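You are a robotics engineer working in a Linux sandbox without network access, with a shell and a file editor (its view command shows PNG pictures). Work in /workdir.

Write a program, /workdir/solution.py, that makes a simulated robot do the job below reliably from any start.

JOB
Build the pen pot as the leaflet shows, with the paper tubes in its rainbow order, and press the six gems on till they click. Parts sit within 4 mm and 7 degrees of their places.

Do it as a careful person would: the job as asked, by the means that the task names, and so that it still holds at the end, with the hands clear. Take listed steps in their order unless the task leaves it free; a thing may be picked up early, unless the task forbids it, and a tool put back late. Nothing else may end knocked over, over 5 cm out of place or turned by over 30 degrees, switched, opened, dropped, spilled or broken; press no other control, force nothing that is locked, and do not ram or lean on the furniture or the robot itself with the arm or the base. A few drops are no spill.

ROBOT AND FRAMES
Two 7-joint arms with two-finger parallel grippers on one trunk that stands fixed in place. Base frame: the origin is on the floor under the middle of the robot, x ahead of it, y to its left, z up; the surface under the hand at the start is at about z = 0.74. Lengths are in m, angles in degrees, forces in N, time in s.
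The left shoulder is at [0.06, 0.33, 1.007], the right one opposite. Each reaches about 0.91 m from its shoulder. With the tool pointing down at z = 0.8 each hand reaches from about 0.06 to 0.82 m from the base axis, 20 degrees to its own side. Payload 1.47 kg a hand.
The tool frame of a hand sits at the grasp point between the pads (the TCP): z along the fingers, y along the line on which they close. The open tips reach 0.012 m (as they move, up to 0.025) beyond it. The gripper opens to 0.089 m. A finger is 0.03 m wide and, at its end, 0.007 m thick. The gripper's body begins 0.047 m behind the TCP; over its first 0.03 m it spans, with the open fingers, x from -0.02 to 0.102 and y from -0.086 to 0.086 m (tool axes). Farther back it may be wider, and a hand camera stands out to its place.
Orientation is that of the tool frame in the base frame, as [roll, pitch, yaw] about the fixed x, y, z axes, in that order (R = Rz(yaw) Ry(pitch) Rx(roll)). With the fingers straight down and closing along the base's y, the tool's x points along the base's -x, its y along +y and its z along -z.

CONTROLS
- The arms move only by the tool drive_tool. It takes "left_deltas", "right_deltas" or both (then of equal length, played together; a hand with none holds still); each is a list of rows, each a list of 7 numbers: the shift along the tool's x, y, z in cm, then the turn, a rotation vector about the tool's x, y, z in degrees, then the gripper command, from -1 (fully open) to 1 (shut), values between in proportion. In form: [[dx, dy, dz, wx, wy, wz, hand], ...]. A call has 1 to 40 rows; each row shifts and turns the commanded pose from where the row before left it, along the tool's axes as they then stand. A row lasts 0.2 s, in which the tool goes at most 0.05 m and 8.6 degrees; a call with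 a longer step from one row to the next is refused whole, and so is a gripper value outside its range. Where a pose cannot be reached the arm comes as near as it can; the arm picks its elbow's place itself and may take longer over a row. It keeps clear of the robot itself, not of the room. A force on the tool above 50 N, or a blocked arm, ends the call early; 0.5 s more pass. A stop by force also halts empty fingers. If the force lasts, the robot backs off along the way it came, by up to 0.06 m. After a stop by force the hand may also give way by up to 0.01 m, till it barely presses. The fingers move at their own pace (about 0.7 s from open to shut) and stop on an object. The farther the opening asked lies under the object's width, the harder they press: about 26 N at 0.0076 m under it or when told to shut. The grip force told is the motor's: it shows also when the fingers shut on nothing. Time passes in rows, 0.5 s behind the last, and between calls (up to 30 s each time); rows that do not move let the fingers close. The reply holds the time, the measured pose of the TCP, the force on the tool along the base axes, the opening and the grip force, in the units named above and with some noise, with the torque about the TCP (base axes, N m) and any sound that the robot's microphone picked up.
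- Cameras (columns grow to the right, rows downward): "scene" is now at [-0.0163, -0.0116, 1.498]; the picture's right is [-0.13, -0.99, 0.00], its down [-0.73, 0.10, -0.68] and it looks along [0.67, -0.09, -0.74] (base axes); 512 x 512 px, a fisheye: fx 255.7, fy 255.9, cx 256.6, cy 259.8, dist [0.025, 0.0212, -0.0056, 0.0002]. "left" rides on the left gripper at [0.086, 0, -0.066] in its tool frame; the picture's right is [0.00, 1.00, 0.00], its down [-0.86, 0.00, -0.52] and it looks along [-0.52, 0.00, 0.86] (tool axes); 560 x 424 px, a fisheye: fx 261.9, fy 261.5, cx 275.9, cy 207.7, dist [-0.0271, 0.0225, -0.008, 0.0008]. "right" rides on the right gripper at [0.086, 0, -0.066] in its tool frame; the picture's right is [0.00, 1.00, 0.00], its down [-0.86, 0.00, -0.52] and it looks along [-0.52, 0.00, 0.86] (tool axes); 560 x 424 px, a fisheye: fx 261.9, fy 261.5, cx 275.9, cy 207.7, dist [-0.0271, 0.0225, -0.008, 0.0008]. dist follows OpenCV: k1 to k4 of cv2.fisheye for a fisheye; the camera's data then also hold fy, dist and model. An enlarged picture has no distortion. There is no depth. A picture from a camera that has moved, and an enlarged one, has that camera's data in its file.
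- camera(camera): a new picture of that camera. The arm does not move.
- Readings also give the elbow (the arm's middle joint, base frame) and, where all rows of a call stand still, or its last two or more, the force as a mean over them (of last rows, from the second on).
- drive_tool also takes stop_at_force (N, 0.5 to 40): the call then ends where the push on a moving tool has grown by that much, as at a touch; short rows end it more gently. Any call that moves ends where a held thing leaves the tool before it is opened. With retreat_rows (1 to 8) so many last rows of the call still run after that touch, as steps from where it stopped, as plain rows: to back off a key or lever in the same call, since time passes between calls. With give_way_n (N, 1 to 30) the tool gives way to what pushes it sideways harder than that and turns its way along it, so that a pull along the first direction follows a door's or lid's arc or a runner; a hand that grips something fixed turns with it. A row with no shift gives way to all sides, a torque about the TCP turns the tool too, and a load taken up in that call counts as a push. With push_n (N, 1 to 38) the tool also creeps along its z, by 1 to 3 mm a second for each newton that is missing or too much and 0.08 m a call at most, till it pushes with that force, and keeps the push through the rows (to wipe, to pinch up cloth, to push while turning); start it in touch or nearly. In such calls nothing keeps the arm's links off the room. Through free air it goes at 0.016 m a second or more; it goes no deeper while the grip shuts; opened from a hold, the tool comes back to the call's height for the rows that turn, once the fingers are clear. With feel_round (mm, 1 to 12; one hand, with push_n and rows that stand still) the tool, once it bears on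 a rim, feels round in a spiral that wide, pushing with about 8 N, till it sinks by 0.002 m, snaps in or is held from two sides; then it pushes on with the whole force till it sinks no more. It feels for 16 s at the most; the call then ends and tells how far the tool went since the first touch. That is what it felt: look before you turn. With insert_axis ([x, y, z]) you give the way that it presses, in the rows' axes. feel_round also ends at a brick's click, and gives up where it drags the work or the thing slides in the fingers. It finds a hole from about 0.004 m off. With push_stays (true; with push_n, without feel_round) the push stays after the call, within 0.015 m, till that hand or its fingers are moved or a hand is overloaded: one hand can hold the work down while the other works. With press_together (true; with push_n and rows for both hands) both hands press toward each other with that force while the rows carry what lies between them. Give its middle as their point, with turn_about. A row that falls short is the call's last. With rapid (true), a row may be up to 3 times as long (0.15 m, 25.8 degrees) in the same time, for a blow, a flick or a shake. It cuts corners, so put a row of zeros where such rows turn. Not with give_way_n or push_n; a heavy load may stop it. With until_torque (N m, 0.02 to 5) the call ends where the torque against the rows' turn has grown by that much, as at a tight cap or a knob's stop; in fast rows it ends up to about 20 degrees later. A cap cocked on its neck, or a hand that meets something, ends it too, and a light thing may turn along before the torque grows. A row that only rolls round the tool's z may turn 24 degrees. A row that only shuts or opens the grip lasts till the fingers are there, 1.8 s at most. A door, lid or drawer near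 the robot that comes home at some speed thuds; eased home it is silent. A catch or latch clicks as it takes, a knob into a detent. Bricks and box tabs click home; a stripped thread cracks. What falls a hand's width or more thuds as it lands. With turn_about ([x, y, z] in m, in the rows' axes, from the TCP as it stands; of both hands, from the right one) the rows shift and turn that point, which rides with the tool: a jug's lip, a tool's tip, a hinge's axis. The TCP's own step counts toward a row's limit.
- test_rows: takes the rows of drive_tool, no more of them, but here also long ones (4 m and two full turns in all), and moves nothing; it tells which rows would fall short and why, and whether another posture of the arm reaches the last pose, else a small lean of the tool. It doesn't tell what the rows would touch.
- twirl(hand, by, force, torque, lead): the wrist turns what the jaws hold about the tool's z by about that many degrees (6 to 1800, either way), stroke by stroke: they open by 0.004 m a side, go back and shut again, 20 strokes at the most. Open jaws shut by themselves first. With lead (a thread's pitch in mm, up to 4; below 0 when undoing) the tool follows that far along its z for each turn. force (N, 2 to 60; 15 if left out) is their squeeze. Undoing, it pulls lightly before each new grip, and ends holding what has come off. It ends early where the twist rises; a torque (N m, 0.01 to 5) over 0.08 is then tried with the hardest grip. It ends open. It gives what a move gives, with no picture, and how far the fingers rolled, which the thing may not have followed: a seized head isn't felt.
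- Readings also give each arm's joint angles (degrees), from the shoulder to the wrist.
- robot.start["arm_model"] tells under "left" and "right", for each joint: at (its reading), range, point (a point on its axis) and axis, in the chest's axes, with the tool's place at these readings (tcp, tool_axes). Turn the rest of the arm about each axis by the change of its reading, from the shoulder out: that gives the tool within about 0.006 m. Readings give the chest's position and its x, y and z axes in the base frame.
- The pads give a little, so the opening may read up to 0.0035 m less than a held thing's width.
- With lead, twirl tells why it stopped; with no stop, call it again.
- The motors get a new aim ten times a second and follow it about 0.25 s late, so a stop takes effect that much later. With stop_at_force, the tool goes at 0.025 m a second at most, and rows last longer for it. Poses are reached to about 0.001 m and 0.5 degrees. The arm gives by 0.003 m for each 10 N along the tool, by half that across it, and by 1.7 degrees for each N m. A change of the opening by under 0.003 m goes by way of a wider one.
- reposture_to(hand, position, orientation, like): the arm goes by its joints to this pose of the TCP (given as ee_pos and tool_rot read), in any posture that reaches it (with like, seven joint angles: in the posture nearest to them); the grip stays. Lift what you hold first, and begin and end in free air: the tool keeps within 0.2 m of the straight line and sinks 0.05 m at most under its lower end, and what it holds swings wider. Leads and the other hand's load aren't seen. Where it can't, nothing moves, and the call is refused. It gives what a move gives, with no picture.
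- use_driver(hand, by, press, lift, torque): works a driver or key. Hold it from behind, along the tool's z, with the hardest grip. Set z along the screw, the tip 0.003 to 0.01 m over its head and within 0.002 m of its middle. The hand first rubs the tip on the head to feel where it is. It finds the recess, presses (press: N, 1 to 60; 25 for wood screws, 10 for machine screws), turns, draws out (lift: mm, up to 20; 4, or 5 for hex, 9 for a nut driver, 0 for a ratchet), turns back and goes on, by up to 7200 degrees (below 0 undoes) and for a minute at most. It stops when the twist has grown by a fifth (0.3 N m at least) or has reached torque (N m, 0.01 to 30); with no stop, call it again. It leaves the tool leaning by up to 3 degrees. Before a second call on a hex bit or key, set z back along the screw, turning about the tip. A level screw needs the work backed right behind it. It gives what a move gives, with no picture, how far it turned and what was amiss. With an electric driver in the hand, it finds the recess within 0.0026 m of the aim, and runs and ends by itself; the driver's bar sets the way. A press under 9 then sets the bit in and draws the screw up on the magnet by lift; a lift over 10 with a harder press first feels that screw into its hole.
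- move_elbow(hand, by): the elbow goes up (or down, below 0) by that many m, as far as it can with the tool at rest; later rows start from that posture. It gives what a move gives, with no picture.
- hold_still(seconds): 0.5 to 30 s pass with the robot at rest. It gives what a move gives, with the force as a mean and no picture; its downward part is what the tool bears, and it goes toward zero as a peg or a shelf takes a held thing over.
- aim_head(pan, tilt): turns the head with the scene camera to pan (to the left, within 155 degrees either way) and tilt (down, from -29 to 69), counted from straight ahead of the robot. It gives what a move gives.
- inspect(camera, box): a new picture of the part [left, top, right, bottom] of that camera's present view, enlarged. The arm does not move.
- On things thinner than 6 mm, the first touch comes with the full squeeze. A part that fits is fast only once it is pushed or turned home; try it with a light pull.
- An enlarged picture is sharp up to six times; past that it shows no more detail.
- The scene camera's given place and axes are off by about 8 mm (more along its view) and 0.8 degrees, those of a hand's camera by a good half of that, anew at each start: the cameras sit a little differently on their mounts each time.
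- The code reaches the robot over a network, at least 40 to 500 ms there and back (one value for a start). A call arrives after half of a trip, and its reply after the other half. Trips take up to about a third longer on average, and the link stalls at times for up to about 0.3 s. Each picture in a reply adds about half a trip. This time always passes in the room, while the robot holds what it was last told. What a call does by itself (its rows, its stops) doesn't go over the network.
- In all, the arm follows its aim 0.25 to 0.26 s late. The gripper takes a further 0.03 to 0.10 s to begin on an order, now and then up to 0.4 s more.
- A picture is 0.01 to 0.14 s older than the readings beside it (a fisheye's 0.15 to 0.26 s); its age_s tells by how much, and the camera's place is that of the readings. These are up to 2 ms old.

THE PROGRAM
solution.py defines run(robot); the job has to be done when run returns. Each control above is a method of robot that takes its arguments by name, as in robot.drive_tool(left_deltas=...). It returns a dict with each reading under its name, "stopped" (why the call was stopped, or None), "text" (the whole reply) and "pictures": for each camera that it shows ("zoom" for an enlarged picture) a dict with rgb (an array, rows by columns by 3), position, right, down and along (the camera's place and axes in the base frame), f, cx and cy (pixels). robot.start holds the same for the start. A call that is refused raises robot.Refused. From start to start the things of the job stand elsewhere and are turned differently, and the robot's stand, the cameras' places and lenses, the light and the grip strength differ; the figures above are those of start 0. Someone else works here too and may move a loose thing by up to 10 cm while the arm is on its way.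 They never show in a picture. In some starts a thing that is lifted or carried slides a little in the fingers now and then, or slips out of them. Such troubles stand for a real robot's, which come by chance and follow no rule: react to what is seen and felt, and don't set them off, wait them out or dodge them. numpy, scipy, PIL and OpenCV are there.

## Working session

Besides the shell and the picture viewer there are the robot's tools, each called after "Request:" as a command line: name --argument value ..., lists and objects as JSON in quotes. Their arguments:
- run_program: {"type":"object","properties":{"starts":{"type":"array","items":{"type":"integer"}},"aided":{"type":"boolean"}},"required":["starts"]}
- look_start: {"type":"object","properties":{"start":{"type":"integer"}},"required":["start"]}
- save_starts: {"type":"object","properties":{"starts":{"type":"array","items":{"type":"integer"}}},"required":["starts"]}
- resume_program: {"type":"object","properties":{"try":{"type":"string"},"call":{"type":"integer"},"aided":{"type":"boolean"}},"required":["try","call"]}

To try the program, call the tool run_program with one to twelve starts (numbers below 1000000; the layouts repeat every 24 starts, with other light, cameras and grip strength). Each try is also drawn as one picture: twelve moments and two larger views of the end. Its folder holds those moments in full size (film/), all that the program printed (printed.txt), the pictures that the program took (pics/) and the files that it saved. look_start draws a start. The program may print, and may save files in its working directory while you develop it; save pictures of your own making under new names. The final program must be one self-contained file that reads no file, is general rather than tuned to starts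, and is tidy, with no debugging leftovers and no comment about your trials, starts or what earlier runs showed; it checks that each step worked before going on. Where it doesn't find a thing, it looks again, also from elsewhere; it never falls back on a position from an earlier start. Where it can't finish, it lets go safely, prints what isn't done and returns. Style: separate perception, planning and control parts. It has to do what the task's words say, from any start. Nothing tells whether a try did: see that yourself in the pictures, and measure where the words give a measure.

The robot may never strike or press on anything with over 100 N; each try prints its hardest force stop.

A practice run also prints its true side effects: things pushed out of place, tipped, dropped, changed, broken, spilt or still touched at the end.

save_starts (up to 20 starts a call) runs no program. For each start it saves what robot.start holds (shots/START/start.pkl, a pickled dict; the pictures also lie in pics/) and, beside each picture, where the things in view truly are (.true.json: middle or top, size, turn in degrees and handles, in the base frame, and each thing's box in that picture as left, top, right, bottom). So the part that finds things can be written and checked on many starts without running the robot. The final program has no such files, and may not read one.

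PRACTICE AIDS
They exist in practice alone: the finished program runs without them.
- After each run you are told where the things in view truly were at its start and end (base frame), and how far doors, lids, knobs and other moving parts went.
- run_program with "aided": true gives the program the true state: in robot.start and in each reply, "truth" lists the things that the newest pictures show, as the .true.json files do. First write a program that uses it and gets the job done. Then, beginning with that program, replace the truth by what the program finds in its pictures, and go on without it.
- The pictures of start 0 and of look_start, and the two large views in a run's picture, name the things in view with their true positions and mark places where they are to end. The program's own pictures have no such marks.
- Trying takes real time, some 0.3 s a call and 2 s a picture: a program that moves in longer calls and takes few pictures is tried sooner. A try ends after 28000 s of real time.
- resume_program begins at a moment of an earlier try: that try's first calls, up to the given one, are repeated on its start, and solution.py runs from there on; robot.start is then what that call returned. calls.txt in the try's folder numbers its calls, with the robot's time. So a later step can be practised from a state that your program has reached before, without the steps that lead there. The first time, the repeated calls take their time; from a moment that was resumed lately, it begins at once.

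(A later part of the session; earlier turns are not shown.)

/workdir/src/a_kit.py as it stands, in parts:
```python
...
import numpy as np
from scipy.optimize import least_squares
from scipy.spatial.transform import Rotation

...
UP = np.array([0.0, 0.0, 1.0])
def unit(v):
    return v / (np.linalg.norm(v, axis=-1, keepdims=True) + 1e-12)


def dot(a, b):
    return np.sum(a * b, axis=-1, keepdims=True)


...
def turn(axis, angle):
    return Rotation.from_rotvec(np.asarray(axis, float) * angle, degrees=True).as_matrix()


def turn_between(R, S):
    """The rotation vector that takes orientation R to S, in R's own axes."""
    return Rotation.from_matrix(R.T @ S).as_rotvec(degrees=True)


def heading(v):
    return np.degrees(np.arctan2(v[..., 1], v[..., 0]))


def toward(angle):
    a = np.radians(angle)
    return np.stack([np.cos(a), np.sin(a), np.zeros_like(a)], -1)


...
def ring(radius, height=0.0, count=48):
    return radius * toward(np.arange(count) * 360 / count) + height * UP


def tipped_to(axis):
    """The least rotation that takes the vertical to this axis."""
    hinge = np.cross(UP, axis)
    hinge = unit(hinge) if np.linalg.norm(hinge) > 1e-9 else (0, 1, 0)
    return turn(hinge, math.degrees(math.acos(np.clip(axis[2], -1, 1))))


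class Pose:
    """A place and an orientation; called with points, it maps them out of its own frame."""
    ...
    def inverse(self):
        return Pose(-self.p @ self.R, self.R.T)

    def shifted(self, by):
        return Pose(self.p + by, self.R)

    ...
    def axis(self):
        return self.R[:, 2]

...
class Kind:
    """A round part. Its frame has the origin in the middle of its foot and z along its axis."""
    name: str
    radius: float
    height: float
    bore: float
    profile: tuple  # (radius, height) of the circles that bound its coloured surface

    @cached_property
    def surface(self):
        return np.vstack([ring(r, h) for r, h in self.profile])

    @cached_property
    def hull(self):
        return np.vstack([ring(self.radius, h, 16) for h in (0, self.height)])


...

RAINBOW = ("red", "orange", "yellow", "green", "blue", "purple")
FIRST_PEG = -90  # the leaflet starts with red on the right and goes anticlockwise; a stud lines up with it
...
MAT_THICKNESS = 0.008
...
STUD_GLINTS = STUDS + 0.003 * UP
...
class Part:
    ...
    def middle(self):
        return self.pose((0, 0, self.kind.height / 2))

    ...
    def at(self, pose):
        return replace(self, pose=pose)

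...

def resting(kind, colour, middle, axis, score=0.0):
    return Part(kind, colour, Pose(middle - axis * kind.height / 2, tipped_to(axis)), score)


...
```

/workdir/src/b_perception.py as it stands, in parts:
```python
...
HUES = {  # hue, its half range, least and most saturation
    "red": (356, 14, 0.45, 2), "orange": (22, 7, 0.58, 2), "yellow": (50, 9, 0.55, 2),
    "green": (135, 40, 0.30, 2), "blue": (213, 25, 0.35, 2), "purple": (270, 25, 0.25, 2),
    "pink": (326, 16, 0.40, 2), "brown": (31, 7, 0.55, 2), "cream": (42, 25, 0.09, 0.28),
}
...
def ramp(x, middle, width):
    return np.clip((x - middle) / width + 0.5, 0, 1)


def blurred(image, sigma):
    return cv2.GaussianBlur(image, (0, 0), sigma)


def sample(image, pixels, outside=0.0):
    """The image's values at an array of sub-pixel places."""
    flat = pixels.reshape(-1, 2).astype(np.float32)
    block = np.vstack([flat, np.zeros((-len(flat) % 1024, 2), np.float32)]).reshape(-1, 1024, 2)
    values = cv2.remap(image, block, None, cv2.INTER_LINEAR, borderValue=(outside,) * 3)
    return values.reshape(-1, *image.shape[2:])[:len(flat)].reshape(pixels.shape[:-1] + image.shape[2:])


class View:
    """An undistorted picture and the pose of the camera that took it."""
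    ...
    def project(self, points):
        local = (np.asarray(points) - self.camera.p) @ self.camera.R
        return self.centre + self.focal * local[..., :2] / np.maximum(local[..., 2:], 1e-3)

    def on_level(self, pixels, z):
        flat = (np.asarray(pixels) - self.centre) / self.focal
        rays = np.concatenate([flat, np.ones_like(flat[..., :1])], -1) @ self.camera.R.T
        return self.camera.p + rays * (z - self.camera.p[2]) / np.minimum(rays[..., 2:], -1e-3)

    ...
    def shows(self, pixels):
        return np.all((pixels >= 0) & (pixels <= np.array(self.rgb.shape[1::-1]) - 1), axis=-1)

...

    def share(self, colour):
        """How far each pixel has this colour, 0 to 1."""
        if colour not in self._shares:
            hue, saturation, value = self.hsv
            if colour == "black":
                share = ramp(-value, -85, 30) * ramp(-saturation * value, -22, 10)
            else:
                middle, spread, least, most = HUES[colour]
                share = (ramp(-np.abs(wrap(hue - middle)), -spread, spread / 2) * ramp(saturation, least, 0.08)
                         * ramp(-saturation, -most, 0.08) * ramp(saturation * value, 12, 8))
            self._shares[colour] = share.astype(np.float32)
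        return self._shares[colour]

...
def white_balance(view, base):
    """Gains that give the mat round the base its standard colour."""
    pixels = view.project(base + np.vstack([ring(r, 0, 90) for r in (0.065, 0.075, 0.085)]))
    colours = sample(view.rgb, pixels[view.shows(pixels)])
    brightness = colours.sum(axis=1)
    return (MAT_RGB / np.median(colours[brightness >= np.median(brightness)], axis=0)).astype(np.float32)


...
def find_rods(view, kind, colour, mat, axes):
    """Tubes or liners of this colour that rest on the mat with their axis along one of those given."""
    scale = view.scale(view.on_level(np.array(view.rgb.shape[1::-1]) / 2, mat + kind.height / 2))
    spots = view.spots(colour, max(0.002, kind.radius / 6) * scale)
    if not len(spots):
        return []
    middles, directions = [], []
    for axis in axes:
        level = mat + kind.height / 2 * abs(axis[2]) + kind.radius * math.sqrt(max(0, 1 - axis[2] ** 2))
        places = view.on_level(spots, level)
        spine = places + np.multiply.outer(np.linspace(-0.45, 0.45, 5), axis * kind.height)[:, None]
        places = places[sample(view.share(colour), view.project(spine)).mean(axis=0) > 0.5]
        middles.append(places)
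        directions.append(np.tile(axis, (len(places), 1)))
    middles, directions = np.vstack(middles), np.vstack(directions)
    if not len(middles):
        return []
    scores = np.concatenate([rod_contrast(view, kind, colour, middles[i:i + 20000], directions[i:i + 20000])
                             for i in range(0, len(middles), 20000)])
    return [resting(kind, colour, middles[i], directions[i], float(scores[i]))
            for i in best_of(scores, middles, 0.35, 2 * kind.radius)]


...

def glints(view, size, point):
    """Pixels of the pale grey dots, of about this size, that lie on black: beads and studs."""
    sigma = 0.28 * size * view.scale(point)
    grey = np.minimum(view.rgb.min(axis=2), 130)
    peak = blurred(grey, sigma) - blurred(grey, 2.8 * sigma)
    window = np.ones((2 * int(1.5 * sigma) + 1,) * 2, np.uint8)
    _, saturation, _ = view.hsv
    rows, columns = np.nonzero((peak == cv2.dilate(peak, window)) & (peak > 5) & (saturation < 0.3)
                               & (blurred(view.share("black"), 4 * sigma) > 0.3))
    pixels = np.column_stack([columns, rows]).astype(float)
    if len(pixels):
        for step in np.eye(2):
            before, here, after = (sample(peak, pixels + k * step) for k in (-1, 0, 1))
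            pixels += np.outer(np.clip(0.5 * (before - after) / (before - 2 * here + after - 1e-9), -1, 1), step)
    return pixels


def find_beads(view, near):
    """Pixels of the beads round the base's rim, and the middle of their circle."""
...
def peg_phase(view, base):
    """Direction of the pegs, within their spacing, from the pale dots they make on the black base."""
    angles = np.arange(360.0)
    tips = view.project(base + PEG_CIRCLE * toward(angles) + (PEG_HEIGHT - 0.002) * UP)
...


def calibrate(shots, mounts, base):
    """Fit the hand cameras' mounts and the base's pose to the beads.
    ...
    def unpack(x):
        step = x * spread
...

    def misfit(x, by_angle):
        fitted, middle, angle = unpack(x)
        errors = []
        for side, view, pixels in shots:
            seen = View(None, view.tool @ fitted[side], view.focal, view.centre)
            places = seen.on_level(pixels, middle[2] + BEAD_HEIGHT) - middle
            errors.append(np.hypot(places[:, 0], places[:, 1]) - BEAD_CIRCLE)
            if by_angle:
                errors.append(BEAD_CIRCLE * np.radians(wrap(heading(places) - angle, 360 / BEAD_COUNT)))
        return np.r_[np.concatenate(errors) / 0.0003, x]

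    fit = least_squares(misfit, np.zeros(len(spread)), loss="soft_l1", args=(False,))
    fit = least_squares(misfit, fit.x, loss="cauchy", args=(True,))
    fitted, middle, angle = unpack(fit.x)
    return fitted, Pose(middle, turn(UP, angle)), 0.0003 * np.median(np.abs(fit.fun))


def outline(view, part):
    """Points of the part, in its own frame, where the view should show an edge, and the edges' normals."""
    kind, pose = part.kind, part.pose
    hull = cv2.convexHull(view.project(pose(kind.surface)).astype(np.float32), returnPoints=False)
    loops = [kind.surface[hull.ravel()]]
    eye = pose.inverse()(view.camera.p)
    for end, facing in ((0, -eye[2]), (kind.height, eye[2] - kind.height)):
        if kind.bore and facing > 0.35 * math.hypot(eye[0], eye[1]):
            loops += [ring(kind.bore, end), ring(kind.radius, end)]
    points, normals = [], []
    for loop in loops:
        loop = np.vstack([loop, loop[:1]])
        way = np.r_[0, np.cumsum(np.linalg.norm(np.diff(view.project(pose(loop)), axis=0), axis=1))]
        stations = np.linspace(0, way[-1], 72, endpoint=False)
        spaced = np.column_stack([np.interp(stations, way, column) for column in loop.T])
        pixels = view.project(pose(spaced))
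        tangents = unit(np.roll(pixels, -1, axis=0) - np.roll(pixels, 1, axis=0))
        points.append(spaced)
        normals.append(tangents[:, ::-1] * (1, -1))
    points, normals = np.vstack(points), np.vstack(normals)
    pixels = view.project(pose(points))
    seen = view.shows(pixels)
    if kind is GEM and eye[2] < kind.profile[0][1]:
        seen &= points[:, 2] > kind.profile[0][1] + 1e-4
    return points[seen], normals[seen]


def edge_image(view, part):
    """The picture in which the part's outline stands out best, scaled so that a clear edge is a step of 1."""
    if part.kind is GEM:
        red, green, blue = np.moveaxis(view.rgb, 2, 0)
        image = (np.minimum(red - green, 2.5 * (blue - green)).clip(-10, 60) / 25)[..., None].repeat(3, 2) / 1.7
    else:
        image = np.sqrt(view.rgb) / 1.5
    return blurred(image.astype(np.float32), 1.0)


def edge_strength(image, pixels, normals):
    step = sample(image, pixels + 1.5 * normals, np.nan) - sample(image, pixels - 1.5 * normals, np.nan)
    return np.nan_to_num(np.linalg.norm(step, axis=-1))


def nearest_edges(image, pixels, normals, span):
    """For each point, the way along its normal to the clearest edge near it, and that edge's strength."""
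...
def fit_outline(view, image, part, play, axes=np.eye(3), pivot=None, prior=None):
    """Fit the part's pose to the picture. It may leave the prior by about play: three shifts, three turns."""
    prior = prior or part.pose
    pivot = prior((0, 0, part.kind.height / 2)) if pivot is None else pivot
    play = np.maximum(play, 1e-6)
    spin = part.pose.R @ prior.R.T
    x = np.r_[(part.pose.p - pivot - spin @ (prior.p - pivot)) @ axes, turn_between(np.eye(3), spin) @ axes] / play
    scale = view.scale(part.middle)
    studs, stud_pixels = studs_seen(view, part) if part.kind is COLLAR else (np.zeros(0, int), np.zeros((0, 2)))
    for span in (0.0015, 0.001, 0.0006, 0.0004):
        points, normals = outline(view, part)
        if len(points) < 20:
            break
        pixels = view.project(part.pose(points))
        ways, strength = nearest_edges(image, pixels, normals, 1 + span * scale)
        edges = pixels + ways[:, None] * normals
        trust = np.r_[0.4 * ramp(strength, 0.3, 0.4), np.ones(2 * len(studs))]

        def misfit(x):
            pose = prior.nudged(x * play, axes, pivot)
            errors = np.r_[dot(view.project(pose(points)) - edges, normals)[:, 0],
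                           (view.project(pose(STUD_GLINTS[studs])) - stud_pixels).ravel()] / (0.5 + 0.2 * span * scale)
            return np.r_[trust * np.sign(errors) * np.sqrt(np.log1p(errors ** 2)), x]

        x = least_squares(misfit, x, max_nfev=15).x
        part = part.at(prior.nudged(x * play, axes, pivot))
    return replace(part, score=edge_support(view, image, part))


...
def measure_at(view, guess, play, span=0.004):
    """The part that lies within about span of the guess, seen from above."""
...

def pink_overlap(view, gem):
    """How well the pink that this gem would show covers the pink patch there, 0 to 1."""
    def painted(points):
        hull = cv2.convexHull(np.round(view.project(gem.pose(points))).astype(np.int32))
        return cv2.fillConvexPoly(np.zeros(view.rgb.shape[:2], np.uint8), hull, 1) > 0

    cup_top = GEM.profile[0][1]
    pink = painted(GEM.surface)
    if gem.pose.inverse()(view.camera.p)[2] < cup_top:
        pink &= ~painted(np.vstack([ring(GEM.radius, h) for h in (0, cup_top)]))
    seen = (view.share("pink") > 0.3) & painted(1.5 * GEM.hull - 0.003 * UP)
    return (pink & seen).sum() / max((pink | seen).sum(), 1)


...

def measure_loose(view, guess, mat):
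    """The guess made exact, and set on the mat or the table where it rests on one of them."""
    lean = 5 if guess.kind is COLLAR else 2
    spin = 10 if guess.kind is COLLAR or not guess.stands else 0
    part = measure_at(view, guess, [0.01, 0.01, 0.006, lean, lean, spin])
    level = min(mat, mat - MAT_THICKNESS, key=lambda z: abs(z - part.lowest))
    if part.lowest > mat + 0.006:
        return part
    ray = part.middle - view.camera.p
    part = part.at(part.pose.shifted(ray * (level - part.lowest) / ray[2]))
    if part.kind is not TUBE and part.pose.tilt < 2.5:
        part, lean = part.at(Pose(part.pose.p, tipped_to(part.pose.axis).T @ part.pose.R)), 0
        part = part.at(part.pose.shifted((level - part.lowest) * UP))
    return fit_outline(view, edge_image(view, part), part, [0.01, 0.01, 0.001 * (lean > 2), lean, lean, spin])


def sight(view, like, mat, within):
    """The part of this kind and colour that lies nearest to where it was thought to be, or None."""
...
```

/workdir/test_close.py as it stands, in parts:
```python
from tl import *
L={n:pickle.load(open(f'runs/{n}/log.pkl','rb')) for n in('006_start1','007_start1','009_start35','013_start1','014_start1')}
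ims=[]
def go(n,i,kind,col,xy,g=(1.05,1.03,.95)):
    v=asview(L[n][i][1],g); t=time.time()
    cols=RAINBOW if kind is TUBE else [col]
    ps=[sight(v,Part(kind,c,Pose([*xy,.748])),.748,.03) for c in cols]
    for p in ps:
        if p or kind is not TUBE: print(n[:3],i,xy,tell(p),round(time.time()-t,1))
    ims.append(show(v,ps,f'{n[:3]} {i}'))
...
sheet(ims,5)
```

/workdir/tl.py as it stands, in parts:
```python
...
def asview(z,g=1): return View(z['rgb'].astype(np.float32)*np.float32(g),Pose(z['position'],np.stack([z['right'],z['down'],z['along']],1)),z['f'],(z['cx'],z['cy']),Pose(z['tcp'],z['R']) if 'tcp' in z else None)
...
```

View /workdir/v/b.png

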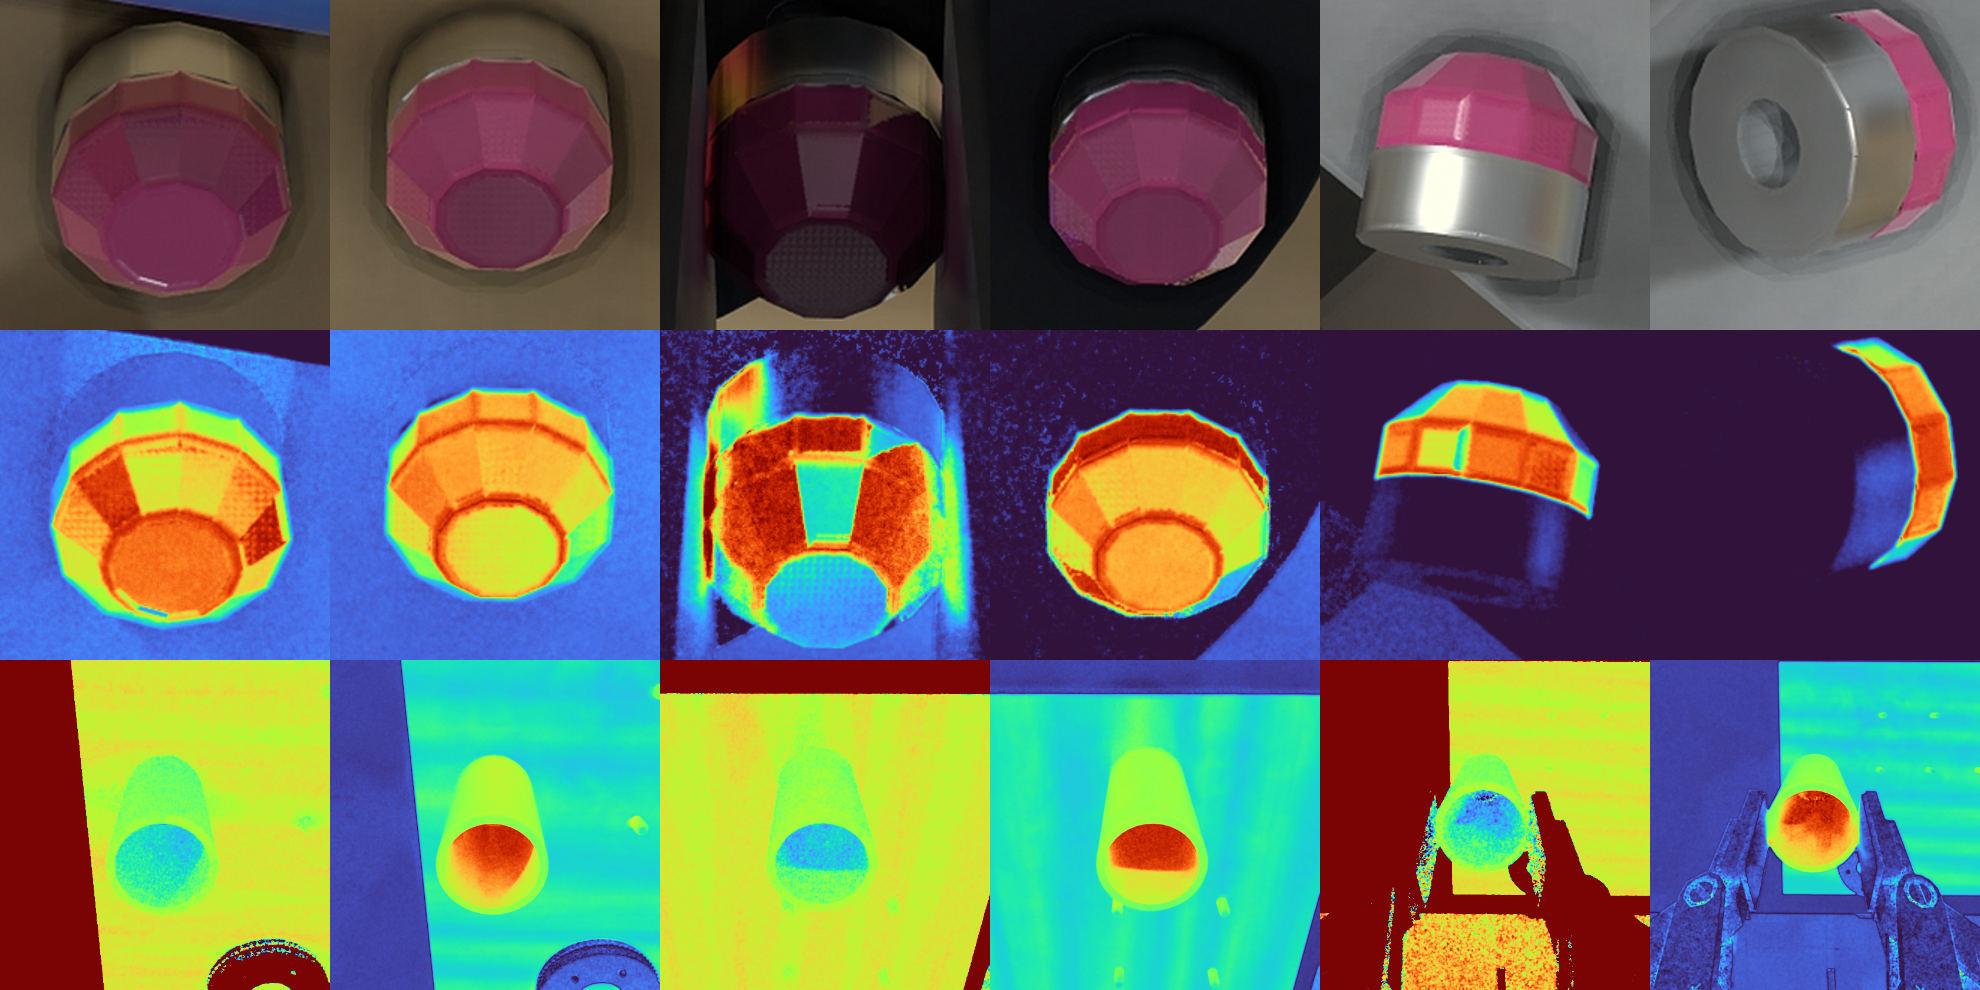

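```bash
cd /workdir && python3 - <<'EOF'
p='src/a_kit.py';s=open(p).read()
old=s[s.index('    profile: tuple'):s.index('RAINBOW =')]
new='''    profile: tuple  # (radius, height) of the circles that bound its outside, from the foot up

    @cached_property
    def hull(self):
        return np.vstack([ring(self.radius, h, 16) for h in (0, self.height)])


CUP_HEIGHT = 0.006  # a gem is a pink stone on a metal cup
TUBE = Kind("tube", 0.007, 0.095, 0.00415, ((0.007, 0), (0.007, 0.095)))
LINER = Kind("liner", 0.0215, 0.094, 0.018, ((0.0215, 0.003), (0.0215, 0.094)))
COLLAR = Kind("collar", 0.04375, 0.019, 0.0184, ((0.04375, 0), (0.04375, 0.019)))
GEM = Kind("gem", 0.007, 0.012, 0.0, ((0.007, 0), (0.007, CUP_HEIGHT), (0.007, 0.009), (0.0039, 0.012)))

'''
s=s.replace(old,new); open(p,'w').write(s)
p='src/b_perception.py';s=open(p).read()
s=s.replace('"brown": (31, 7, 0.55, 2)','"brown": (30, 8, 0.51, 2)')
s=s.replace('''    def share(self, colour):''','''    @cached_property
    def redness(self):
        return np.log((self.rgb[..., 0] + 12) / (self.rgb[..., 1] + 12))

    def share(self, colour):''')
old=s[s.index('def outline('):s.index('def edge_strength(')]
new='''def outline(view, part):
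    """Points of the part, in its own frame, where the view should show an edge, and the edges' normals."""
    kind, pose = part.kind, part.pose
    eye = pose.inverse()(view.camera.p)
    off_axis = math.hypot(eye[0], eye[1]) + 1e-9
    outward = ring(1.0, 0, 60)
    profile = np.array([(kind.bore, kind.profile[0][1]), *kind.profile, (kind.bore, kind.height)])
    faces = unit(np.diff(profile, axis=0)[:, ::-1] * (1, -1))
    facing = [(n[0] * (outward @ eye - r) + n[1] * (eye[2] - h)) / np.linalg.norm(eye - h * UP)
              for n, (r, h) in zip(faces, profile)]
    points, tangents = [], []
    for i, (r, h) in enumerate(profile):
        seen = np.max(facing[max(i - 1, 0):i + 1], axis=0) > (0.3 if r == kind.bore else 0.0)
        if r:
            points.append(r * outward[seen] + h * UP)
            tangents.append(np.cross(UP, outward[seen]))
    for n, (r0, h0), (r1, h1) in zip(faces[1:-1], profile[1:], profile[2:]):
        grazing = (r0 - n[1] / n[0] * (eye[2] - h0)) / off_axis
        for side in (-1, 1) if abs(grazing) < 0.9 else ():
            way = toward(heading(eye) + side * math.degrees(math.acos(grazing)))
            count = min(30, round(6 * (h1 - h0) / kind.radius)) + 2
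            points.append(np.linspace(r0 * way + h0 * UP, r1 * way + h1 * UP, count)[1:-1])
            tangents.append(np.tile(unit((r1 - r0) * way + (h1 - h0) * UP), (count - 2, 1)))
    points, tangents = np.vstack(points), np.vstack(tangents)
    pixels = view.project(pose(points))
    normals = unit(view.project(pose(points + 1e-4 * tangents)) - pixels)[:, ::-1] * (1, -1)
    return points[view.shows(pixels)], normals[view.shows(pixels)]


def edge_image(view, part):
    """The picture in which the part's edges stand out best, scaled so that a clear edge is a step of 1."""
    image = np.sqrt(view.rgb) / 1.5
    if part.kind is GEM:
        image = np.dstack([image, 5 * view.redness.clip(0.05, 0.6)])
    return blurred(image.astype(np.float32), 1.0)


'''
s=s.replace(old,new).replace('borderValue=(outside,) * 3','borderValue=(outside,) * 4')
old=s[s.index('def pink_overlap('):s.index('def measure_loose(')]
new='''def pink_patches(view, gem):
    """Where this gem would show pink, and where the picture shows pink near it."""
    def painted(points):
        hull = cv2.convexHull(np.round(view.project(gem.pose(points))).astype(np.int32))
        return cv2.fillConvexPoly(np.zeros(view.rgb.shape[:2], np.uint8), hull, 1)

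    circles = [ring(r, h, 24) for r, h in GEM.profile]
    pink = painted(np.vstack(circles[1:]))
    if gem.pose.inverse()(view.camera.p)[2] < CUP_HEIGHT:
        pink &= 1 - painted(np.vstack(circles[:2]))
    return pink, (view.redness > 0.36) & painted(1.7 * GEM.hull - 0.002 * UP)


def pink_overlap(view, gem):
    expected, seen = pink_patches(view, gem)
    return np.count_nonzero(expected & seen) / max(np.count_nonzero(expected | seen), 1)


def onto_pink(view, gem):
    """The gem moved, at its level, until the pink it would show is centred on the pink that is there."""
    for _ in range(3):
        moments = [cv2.moments(patch, True) for patch in pink_patches(view, gem)]
        if not all(m["m00"] for m in moments):
            break
        expected, seen = (view.on_level(np.array([m["m10"], m["m01"]]) / m["m00"], gem.middle[2]) for m in moments)
        gem = gem.at(gem.pose.shifted(seen - expected))
    return replace(gem, score=pink_overlap(view, gem))


def gem_attitudes(view, gem, mat):
    """The likeliest ways in which a gem may lie to show the pink patch at which this one was found."""
    pixel = view.project(gem.pose.p + 0.008 * UP)

    def laid(axis, floor):
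        level = floor + (GEM.height / 2 if axis[2] else GEM.radius)
        return onto_pink(view, resting(GEM, "pink", view.on_level(pixel, level + 0.002 * axis[2]) - 0.002 * axis, axis))

    floors = (mat, mat - MAT_THICKNESS)
    standing = max((laid(UP, floor) for floor in floors), key=lambda way: way.score)
    if standing.score > 0.9:
        return [standing]
    toppled = [laid(axis, floor) for axis in np.vstack([-UP, toward(np.arange(0, 360, 15.0))]) for floor in floors]
    return [standing] + sorted(toppled, key=lambda way: -way.score)[:3]


'''
s=s.replace(old,new)
s=s.replace('''    part = measure_at(view, guess, [0.01, 0.01, 0.006, lean, lean, spin])''','''    part = measure_at(view, guess, [0.01, 0.01, 0.006, lean, lean, spin], 0.0012 if guess.kind is GEM else 0.004)''')
open(p,'w').write(s)
EOF
cat src/[a-e]_*.py > lib.py
sed -i "s/g=(1.05,1.03,.95)):/g=None):\n    g=(1.02,.98,.82) if 'start1' in n else (1,1,.93)/" test_close.py
cat >> test_close.py <<'EOF'
import lib
views=[(asview(L[n][i][1],(1.02,.98,.82)),c) for n,i,c in(('007_start1',9,(.538,-.027)),('007_start1',10,(.538,-.027)),('014_start1',0,(.594,-.385)),('014_start1',4,(.758,-.276)),('014_start1',8,(.538,-.027)))]
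for v,c in views:
    g=sight(v,Part(GEM,'pink',Pose([*c,.748])),.748,.03); im=edge_image(v,g); pts,n=outline(v,g); px=v.project(g.pose(pts)); w,st=nearest_edges(im,px,n,3)
    free=fit_outline(v,im,g,[.01,.01,.01,0,0,0]); o=[]
    for r,h in GEM.profile:
        m=np.abs(pts[:,2]-h)<1e-6; e=v.on_level(px[m]+w[m,None]*n[m],.748+h)-g.pose.p; near=(pts[m]@(v.camera.p-g.pose.p))>0
        o.append((np.median(np.hypot(e[near,0],e[near,1]))*1000,np.median(np.hypot(e[~near,0],e[~near,1]))*1000,np.median(st[m])))
    print(free.pose.p*1000,np.round(o,2).tolist())
EOF
python3 test_close.py 2>&1 | grep -v -i warn
```

```text
  return _methods._mean(a, axis=axis, dtype=dtype,
  ret = ret.dtype.type(ret / rcount)
006 0 (0.71, -0.195) red tube foot [ 710.  -194.1  748. ] top [ 710.1 -194.   843. ] tilt 0.1 yaw -0.0 axis 24 sc 0.99 0.2
006 5 (0.64, -0.195) orange tube foot [ 639.8 -194.4  748. ] top [ 639.6 -194.2  843. ] tilt 0.2 yaw -0.0 axis 138 sc 0.99 0.3
006 10 (0.64, -0.26) yellow tube foot [ 640.  -259.8  748. ] top [ 640.  -259.5  843. ] tilt 0.2 yaw -0.0 axis 84 sc 0.83 0.2
007 2 (0.658, 0.299) liner foot [657.8 299.1 748. ] top [657.8 299.1 842. ] tilt 0.0 yaw -0.0 axis 56 sc 0.96 0.2
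007 3 (0.658, 0.299) liner foot [657.4 299.4 748. ] top [657.4 299.4 842. ] tilt 0.0 yaw -0.0 axis -3 sc 0.79 0.2
007 4 (0.658, 0.299) liner foot [657.9 298.6 748. ] top [657.9 298.6 842. ] tilt 0.0 yaw -0.0 axis 101 sc 0.58 0.2
007 5 (0.51, 0.224) collar foot [510.4 224.2 748. ] top [510.4 224.2 767. ] tilt 0.0 yaw -20.4 axis 176 sc 0.96 0.3
007 6 (0.51, 0.224) collar foot [509.6 224.3 748. ] top [509.6 224.3 767. ] tilt 0.0 yaw -20.5 axis 180 sc 0.93 0.2
007 7 (0.51, 0.224) collar foot [509.6 224.5 748. ] top [509.6 224.5 767. ] tilt 0.0 yaw -20.4 axis 180 sc 0.84 0.2
007 8 (0.51, 0.224) collar foot [510.4 224.2 748. ] top [510.4 224.2 767. ] tilt 0.0 yaw -20.2 axis -139 sc 0.84 0.3
013 0 (0.51, 0.224) collar foot [510.5 224.6 748. ] top [510.5 224.6 767. ] tilt 0.0 yaw -20.5 axis -169 sc 0.83 0.3
007 9 (0.538, -0.027) gem foot [538.2 -26.8 748. ] top [538.2 -26.8 760. ] tilt 0.0 yaw -0.0 axis -150 sc 0.92 0.1
007 10 (0.538, -0.027) gem foot [538.1 -26.9 748. ] top [538.1 -26.9 760. ] tilt 0.0 yaw -0.0 axis 83 sc 0.87 0.2
014 0 (0.594, -0.385) None 0.0
014 4 (0.758, -0.276) gem foot [ 757.6 -275.7  748. ] top [ 757.6 -275.7  760. ] tilt 0.0 yaw 0.0 axis -175 sc 0.95 0.1
014 8 (0.538, -0.027) gem foot [537.7 -27.3 748. ] top [537.7 -27.3 760. ] tilt 0.0 yaw 0.0 axis -153 sc 0.88 0.2
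009 2 (0.375, 0.028) None 0.7
009 3 (0.375, 0.028) gem foot [377.7  33.  746.9] top [388.1  39.  746.9] tilt 90.0 yaw -60.0 axis 30 sc 0.55 0.7
009 4 (0.375, 0.028) gem foot [373.   34.8 746.9] top [379.   45.2 746.9] tilt 90.0 yaw -30.0 axis 60 sc 0.42 0.8
009 5 (0.375, 0.028) None 0.8
[538.2 -26.8 748. ] [[7.06, nan, 2.09], [7.03, nan, 1.62], [7.07, nan, 1.91], [3.93, nan, 0.47]]
[538.1 -26.9 748. ] [[6.88, nan, 1.09], [6.97, nan, 1.82], [7.09, nan, 1.71], [3.88, nan, 0.56]]
Traceback (most recent call last):
  File "/workdir/test_close.py", line 23, in <module>
    g=sight(v,Part(GEM,'pink',Pose([*c,.748])),.748,.03); im=edge_image(v,g); pts,n=outline(v,g); px=v.project(g.pose(pts)); w,st=nearest_edges(im,px,n,3)
                                                             ~~~~~~~~~~^^^^^
  File "/workdir/lib.py", line 552, in edge_image
    if part.kind is GEM:
       ^^^^^^^^^
AttributeError: 'NoneType' object has no attribute 'kind'
```

View /workdir/v/b.png

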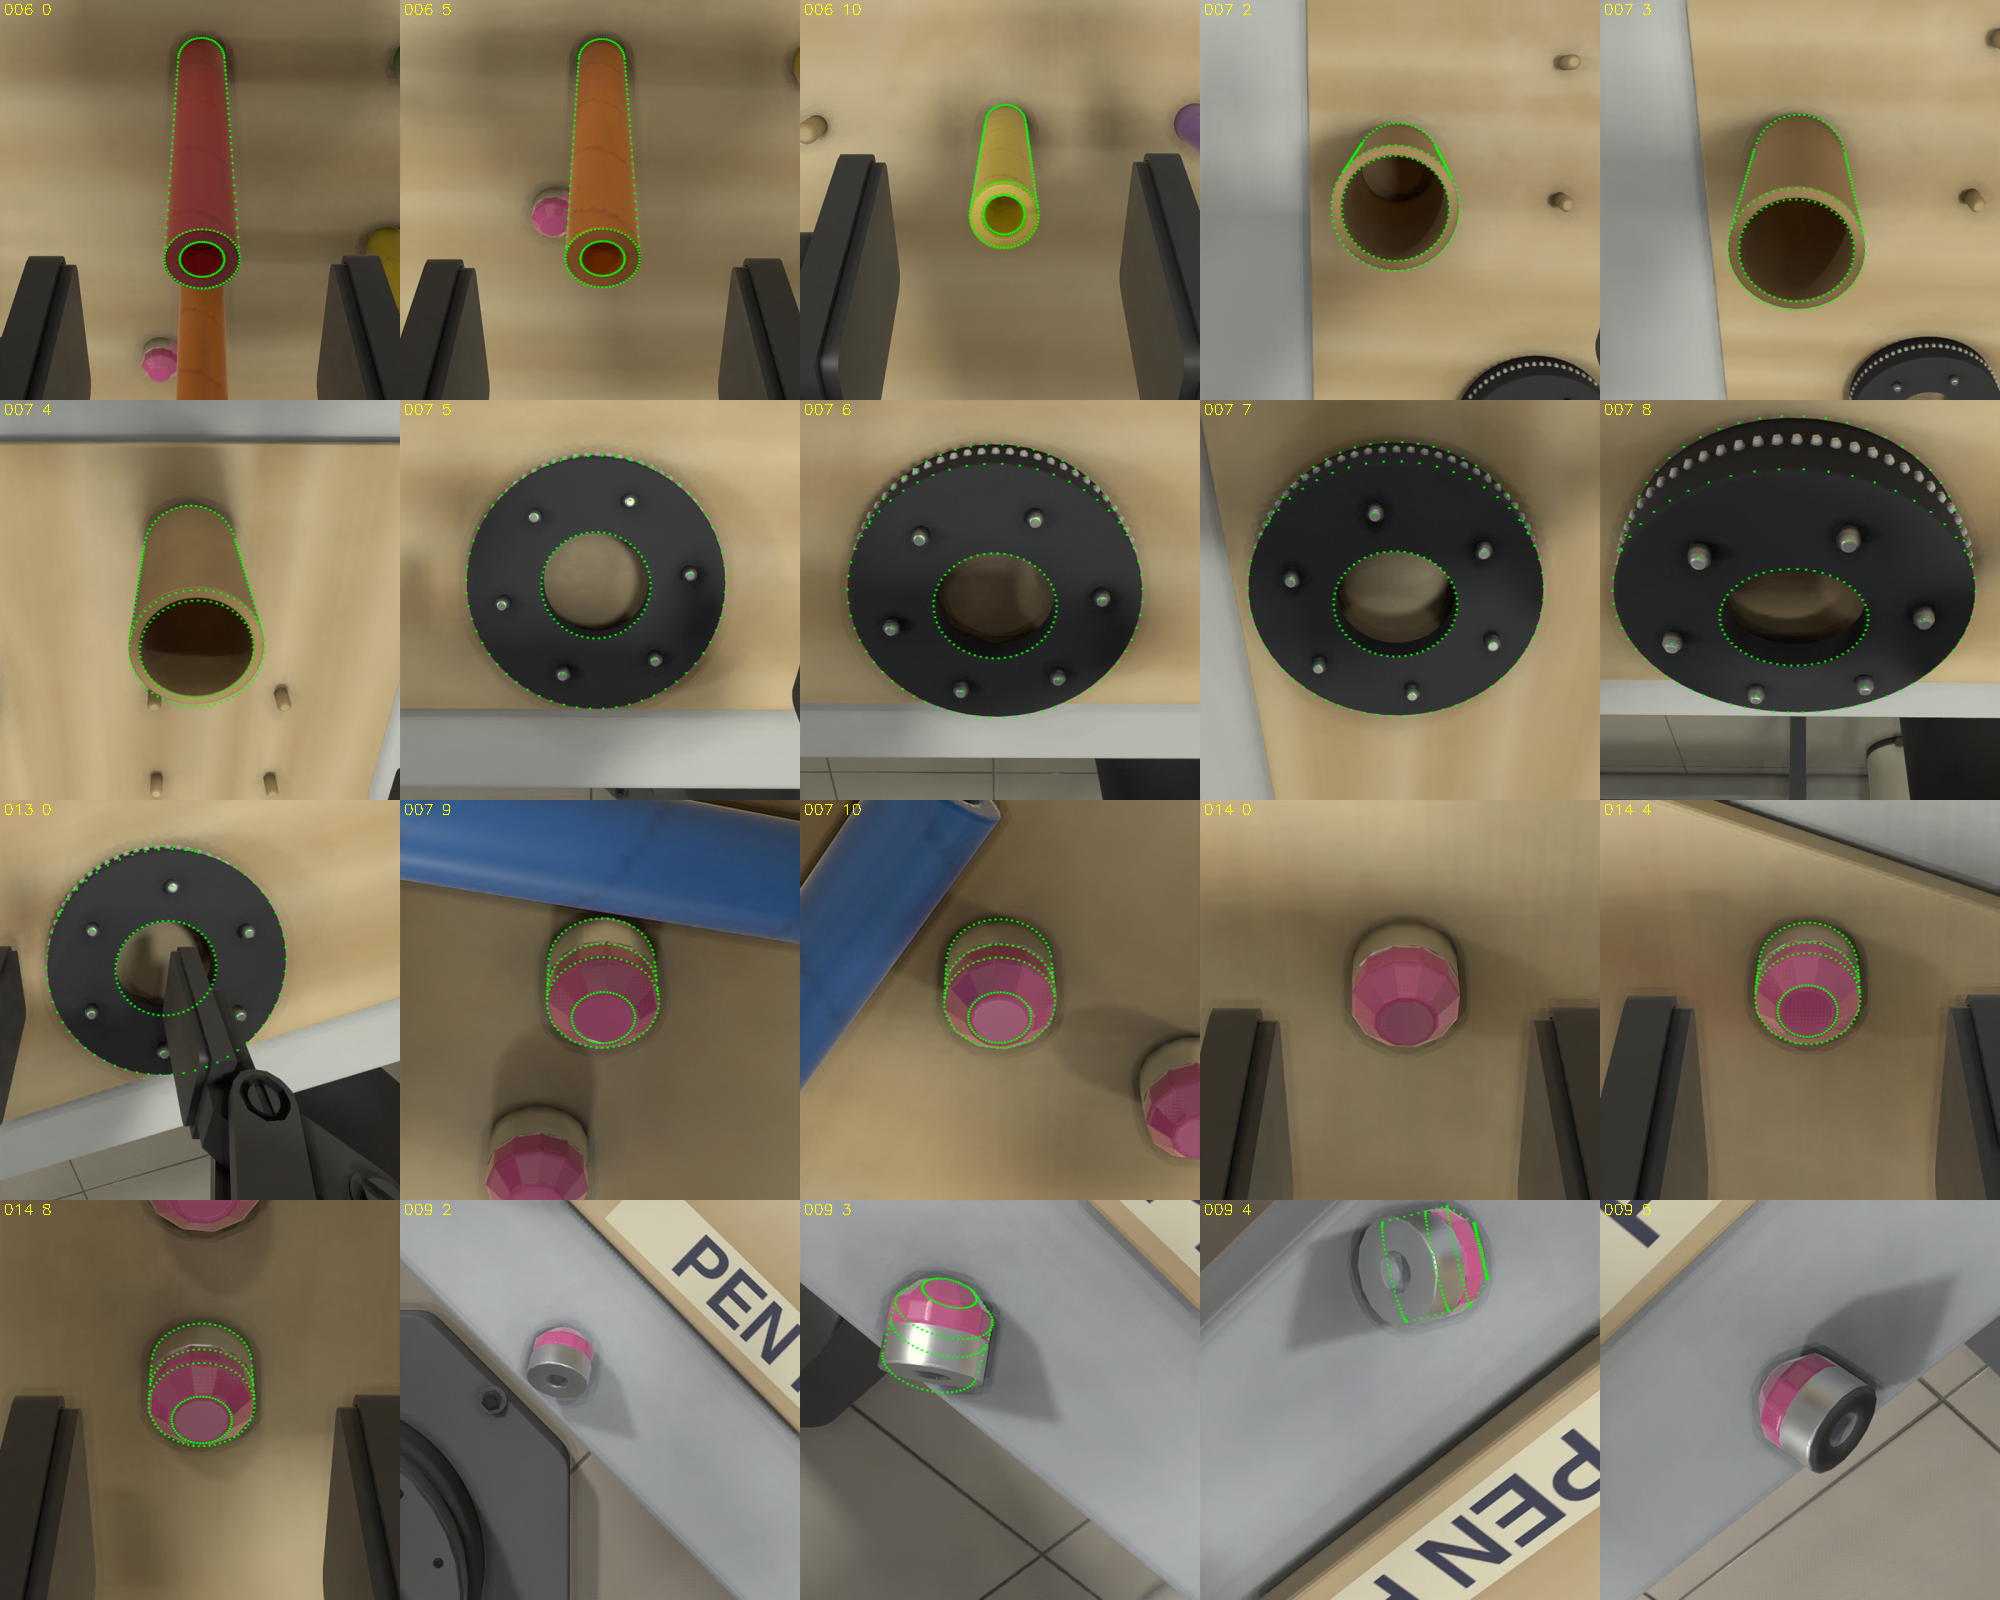

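```bash
cd /workdir && python3 - <<'EOF'
p='src/a_kit.py';s=open(p).read()
s=s.replace("return np.vstack([ring(self.radius, h, 16) for h in (0, self.height)])","return np.vstack([ring(r, h, 24) for r, h in ((self.profile[0][0], 0), *self.profile[1:])])")
s=s.replace("from scipy.optimize import least_squares\n","")
s=s.replace('''def resting(kind, colour, middle, axis, score=0.0):
    return Part(kind, colour, Pose(middle - axis * kind.height / 2, tipped_to(axis)), score)
''','''def part_about(kind, colour, middle, axis, score=0.0):
    return Part(kind, colour, Pose(middle - axis * kind.height / 2, tipped_to(axis)), score)


def rest_height(kind, axis):
    """How high the middle of such a part lies over a flat floor, with its axis pointing this way."""
    return -part_about(kind, "", np.zeros(3), axis).lowest
''')
open(p,'w').write(s)
p='src/b_perception.py';s=open(p).read()
s=s.replace('"pink": (326, 16, 0.40, 2)','"pink": (328, 18, 0.40, 2)').replace('"red": (356, 14, 0.45, 2)','"red": (358, 13, 0.50, 2)')
s=s.replace('resting(kind','part_about(kind')
s=s.replace('''        level = mat + kind.height / 2 * abs(axis[2]) + kind.radius * math.sqrt(max(0, 1 - axis[2] ** 2))
        places = view.on_level(spots, level)''','''        places = view.on_level(spots, mat + rest_height(kind, axis))''')
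s=s.replace('''def glints(''','''def robust_fit(misfit, x, trust=1.0, rounds=4):
    """Least squares that lets outliers go; misfits and unknowns both come in units of their spread."""
    for _ in range(rounds):
        errors = misfit(x)
        slopes = np.column_stack([(misfit(x + step) - errors) / 1e-4 for step in 1e-4 * np.eye(len(x))])
        step = np.zeros(len(x))
        for _ in range(5):
            weighted = slopes.T * trust / (1 + (errors + slopes @ step) ** 2)
            step = -np.linalg.solve(weighted @ slopes + np.eye(len(x)), weighted @ errors + x)
        x = x + step
    return x


def glints(''',1)
s=s.replace('''    def misfit(x, by_angle):''','''    def misfit(x, by_angle=True):''')
s=s.replace('''        return np.r_[np.concatenate(errors) / 0.0003, x]

    fit = least_squares(misfit, np.zeros(len(spread)), loss="soft_l1", args=(False,))
    fit = least_squares(misfit, fit.x, loss="cauchy", args=(True,))
    fitted, middle, angle = unpack(fit.x)
    return fitted, Pose(middle, turn(UP, angle)), 0.0003 * np.median(np.abs(fit.fun))''','''        return np.concatenate(errors)

    x = np.zeros(len(spread))
    for noise in (0.01, 0.002, 0.0005):
        x = robust_fit(lambda x: misfit(x, False) / noise, x, (noise / 0.0005) ** 2 * 0.1)
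    x = robust_fit(lambda x: misfit(x) / 0.0005, x, 0.1, 6)
    fitted, middle, angle = unpack(x)
    return fitted, Pose(middle, turn(UP, angle)), np.median(np.abs(misfit(x)))''')
s=s.replace("trust = np.r_[0.4 * ramp(strength, 0.3, 0.4), np.ones(2 * len(studs))]","trust = np.r_[0.2 * ramp(strength, 0.3, 0.4), np.ones(2 * len(studs))]")
s=s.replace('''            errors = np.r_[dot(view.project(pose(points)) - edges, normals)[:, 0],
                           (view.project(pose(STUD_GLINTS[studs])) - stud_pixels).ravel()] / (0.5 + 0.2 * span * scale)
            return np.r_[trust * np.sign(errors) * np.sqrt(np.log1p(errors ** 2)), x]

        x = least_squares(misfit, x, max_nfev=15).x''','''            return np.r_[dot(view.project(pose(points)) - edges, normals)[:, 0],
                         (view.project(pose(STUD_GLINTS[studs])) - stud_pixels).ravel()] / (0.5 + 0.2 * span * scale)

        x = robust_fit(misfit, x, trust, 2)''')
s=s.replace("for span in (0.0015, 0.001, 0.0006, 0.0004):","for span in (0.0012, 0.0009, 0.0006, 0.0004, 0.0004):")
old=s[s.index('    def laid(axis, floor):'):s.index('def measure_loose(')]
new='''    def laid(axis, floor):
        stone = view.on_level(pixel, floor + rest_height(GEM, axis) + 0.002 * axis[2])
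        return onto_pink(view, part_about(GEM, "pink", stone - 0.002 * axis, axis))

    floors = (mat, mat - MAT_THICKNESS)
    standing = max((laid(UP, floor) for floor in floors), key=lambda way: way.score)
    if standing.score > 0.9:
        return [standing]
    on_side = toward(np.arange(0, 360, 15.0))
    toppled = [laid(axis, floor) for axis in np.vstack([on_side, unit(on_side - UP), -UP]) for floor in floors]
    return [standing] + sorted(toppled, key=lambda way: -way.score)[:5]


'''
s=s.replace(old,new)
s=s.replace("painted(1.7 * GEM.hull - 0.002 * UP)","painted(1.6 * GEM.hull - 0.003 * UP)")
open(p,'w').write(s)
EOF
cat src/[a-e]_*.py > lib.py
python3 test_close.py 2>&1 | grep -v -i warn
cat > test_cal.py <<'EOF'
from tl import *
data=pickle.load(open('runs/004_start1/calib.pkl','rb'))
C0=np.array([[0,1,0],[-.8563,0,-.5165],[-.5165,0,.8563]]).T
M=Pose([.0863,0,-.0664],C0); shots=[]; B=np.array([.655,-.045,.748]); t=time.time()
for h,p,r,pic,z in data:
    T=Pose(p,Rotation.from_euler('xyz',r,degrees=True).as_matrix()); v=View(z['rgb'].astype(np.float32),T@M,z['f'],(z['cx'],z['cy']),T)
    px,c=find_beads(v,B); g=white_balance(v,c); print(h,len(px),c*1000,g*100,np.degrees(np.angle(peg_phase(v,c)))/12); shots.append((h,v,px))
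m,b,e=calibrate(shots,{'left':M,'right':M},B); print(b.p*1000,heading(b.R[:,0]),e*1000,time.time()-t)
for h in m: print(h,(m[h].p-M.p)@C0*1000,np.radians(turn_between(M.R,m[h].R))*1000)
EOF
python3 test_cal.py
```

```text
  return _methods._mean(a, axis=axis, dtype=dtype,
  ret = ret.dtype.type(ret / rcount)
006 0 (0.71, -0.195) red tube foot [ 710.2 -194.1  748. ] top [ 709.8 -194.   843. ] tilt 0.2 yaw -0.0 axis 170 sc 0.99 0.2
006 5 (0.64, -0.195) orange tube foot [ 639.8 -194.4  748. ] top [ 639.6 -194.2  843. ] tilt 0.2 yaw -0.0 axis 138 sc 0.99 0.2
006 10 (0.64, -0.26) yellow tube foot [ 640.4 -259.8  748. ] top [ 639.6 -259.5  843. ] tilt 0.5 yaw 0.0 axis 160 sc 0.97 0.1
007 2 (0.658, 0.299) liner foot [657.8 299.2 748. ] top [657.8 299.2 842. ] tilt 0.0 yaw -0.0 axis 53 sc 0.96 0.1
007 3 (0.658, 0.299) liner foot [657.8 299.4 748. ] top [657.8 299.4 842. ] tilt 0.0 yaw 0.0 axis -5 sc 0.93 0.2
007 4 (0.658, 0.299) liner foot [657.8 299.5 748. ] top [657.8 299.5 842. ] tilt 0.0 yaw 0.0 axis 102 sc 0.87 0.1
007 5 (0.51, 0.224) collar foot [510.  224.2 748. ] top [510.  224.2 767. ] tilt 0.0 yaw -20.4 axis 173 sc 0.96 0.2
007 6 (0.51, 0.224) collar foot [509.6 224.4 748. ] top [509.6 224.4 767. ] tilt 0.0 yaw -20.4 axis -180 sc 0.94 0.2
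007 7 (0.51, 0.224) collar foot [509.7 224.3 748. ] top [509.7 224.3 767. ] tilt 0.0 yaw -20.3 axis -75 sc 0.85 0.2
007 8 (0.51, 0.224) collar foot [509.9 224.1 748. ] top [509.9 224.1 767. ] tilt 0.0 yaw -20.1 axis -141 sc 0.91 0.3
013 0 (0.51, 0.224) collar foot [509.9 224.5 748. ] top [509.9 224.5 767. ] tilt 0.0 yaw -20.6 axis -172 sc 0.77 0.2
007 9 (0.538, -0.027) gem foot [538.2 -26.8 748. ] top [538.2 -26.8 760. ] tilt 0.0 yaw -0.0 axis -125 sc 0.91 0.1
007 10 (0.538, -0.027) gem foot [538.2 -26.8 748. ] top [538.2 -26.8 760. ] tilt 0.0 yaw 0.0 axis 90 sc 0.89 0.1
014 0 (0.594, -0.385) gem foot [ 593.3 -384.7  748. ] top [ 593.3 -384.7  760. ] tilt 0.0 yaw 0.0 axis -151 sc 0.90 0.1
014 4 (0.758, -0.276) gem foot [ 757.4 -275.7  748. ] top [ 757.4 -275.7  760. ] tilt 0.0 yaw 0.0 axis -176 sc 0.93 0.1
014 8 (0.538, -0.027) gem foot [537.7 -27.4 748. ] top [537.7 -27.4 760. ] tilt 0.0 yaw 0.0 axis -155 sc 0.86 0.1
009 2 (0.375, 0.028) gem foot [378.   32.8 759.2] top [385.5  37.6 751.2] tilt 132.0 yaw -106.6 axis 33 sc 0.88 1.2
009 3 (0.375, 0.028) gem foot [382.4  36.5 759.2] top [390.   41.4 751.3] tilt 131.4 yaw -90.7 axis 33 sc 0.79 1.2
009 4 (0.375, 0.028) gem foot [368.3  38.9 759.2] top [375.9  43.6 751.2] tilt 132.0 yaw -107.7 axis 32 sc 0.82 1.3
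009 5 (0.375, 0.028) gem foot [379.8  22.8 759.2] top [387.4  27.6 751.3] tilt 131.2 yaw -106.8 axis 32 sc 0.77 1.3
[538.2 -27.4 748.8] [[7.02, nan, 2.09], [7.02, nan, 1.63], [7.08, nan, 1.89], [3.91, nan, 0.45]]
[537.1 -27.2 749.8] [[7.01, nan, 1.0], [7.02, nan, 1.85], [7.06, nan, 1.62], [3.89, nan, 0.58]]
[ 594.5 -384.2  749.7] [[7.06, nan, 0.91], [7.3, nan, 0.76], [6.9, nan, 1.79], [3.99, nan, 1.42]]
[ 758.2 -275.5  749.4] [[7.04, nan, 1.09], [7.26, nan, 1.79], [6.88, nan, 2.18], [4.01, nan, 1.19]]
[537.8 -26.9 748.6] [[6.88, nan, 0.79], [7.32, nan, 0.7], [6.88, nan, 2.1], [3.97, nan, 0.99]]
right 72 [646. -54. 748.] [119.9 113.   97. ] 0.23283732934151802
right 72 [646. -54. 748.] [107.5 100.   84.4] 0.20492668417740179
right 72 [646. -54. 748.] [107.   99.3  83.5] 0.2104063519096483
right 72 [644.5 -52.5 748. ] [110.3 103.1  89.2] -0.016554420352064052
right 60 [643.  -52.5 748. ] [103.5  96.9  83.2] 0.5280793381828733
right 72 [646. -57. 748.] [102.1  95.2  80.9] 0.07497565082617748
right 60 [644.5 -57.  748. ] [110.4 102.1  87.2] 0.679903413314585
left 72 [647.5 -54.  748. ] [97.3 91.  77.8] -0.08328615930395138
left 72 [647.5 -55.5 748. ] [102.8  96.6  82. ] -0.12931773027333185
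left 72 [646.  -55.5 748. ] [100.7  93.8  79.4] -0.14605533503584242
left 72 [646.  -52.5 748. ] [106.   98.8  85.7] -0.2642968630228195
left 58 [644.5 -52.5 748. ] [104.8  98.   85.1] -0.01657242432519161
left 72 [646. -57. 748.] [101.7  96.5  82.3] -0.1417783319103312
left 59 [643. -57. 748.] [107.1 100.4  86.8] 0.542212816121303
[644.9 -54.7 748. ] 0.07366472802948697 0.10401495604060729 1.6919598579406738
left [1.3 1.  4.4] [-3.  -1.  -4.3]
right [-0.9  1.3  4.4] [-3.6  4.7  2.3]
```

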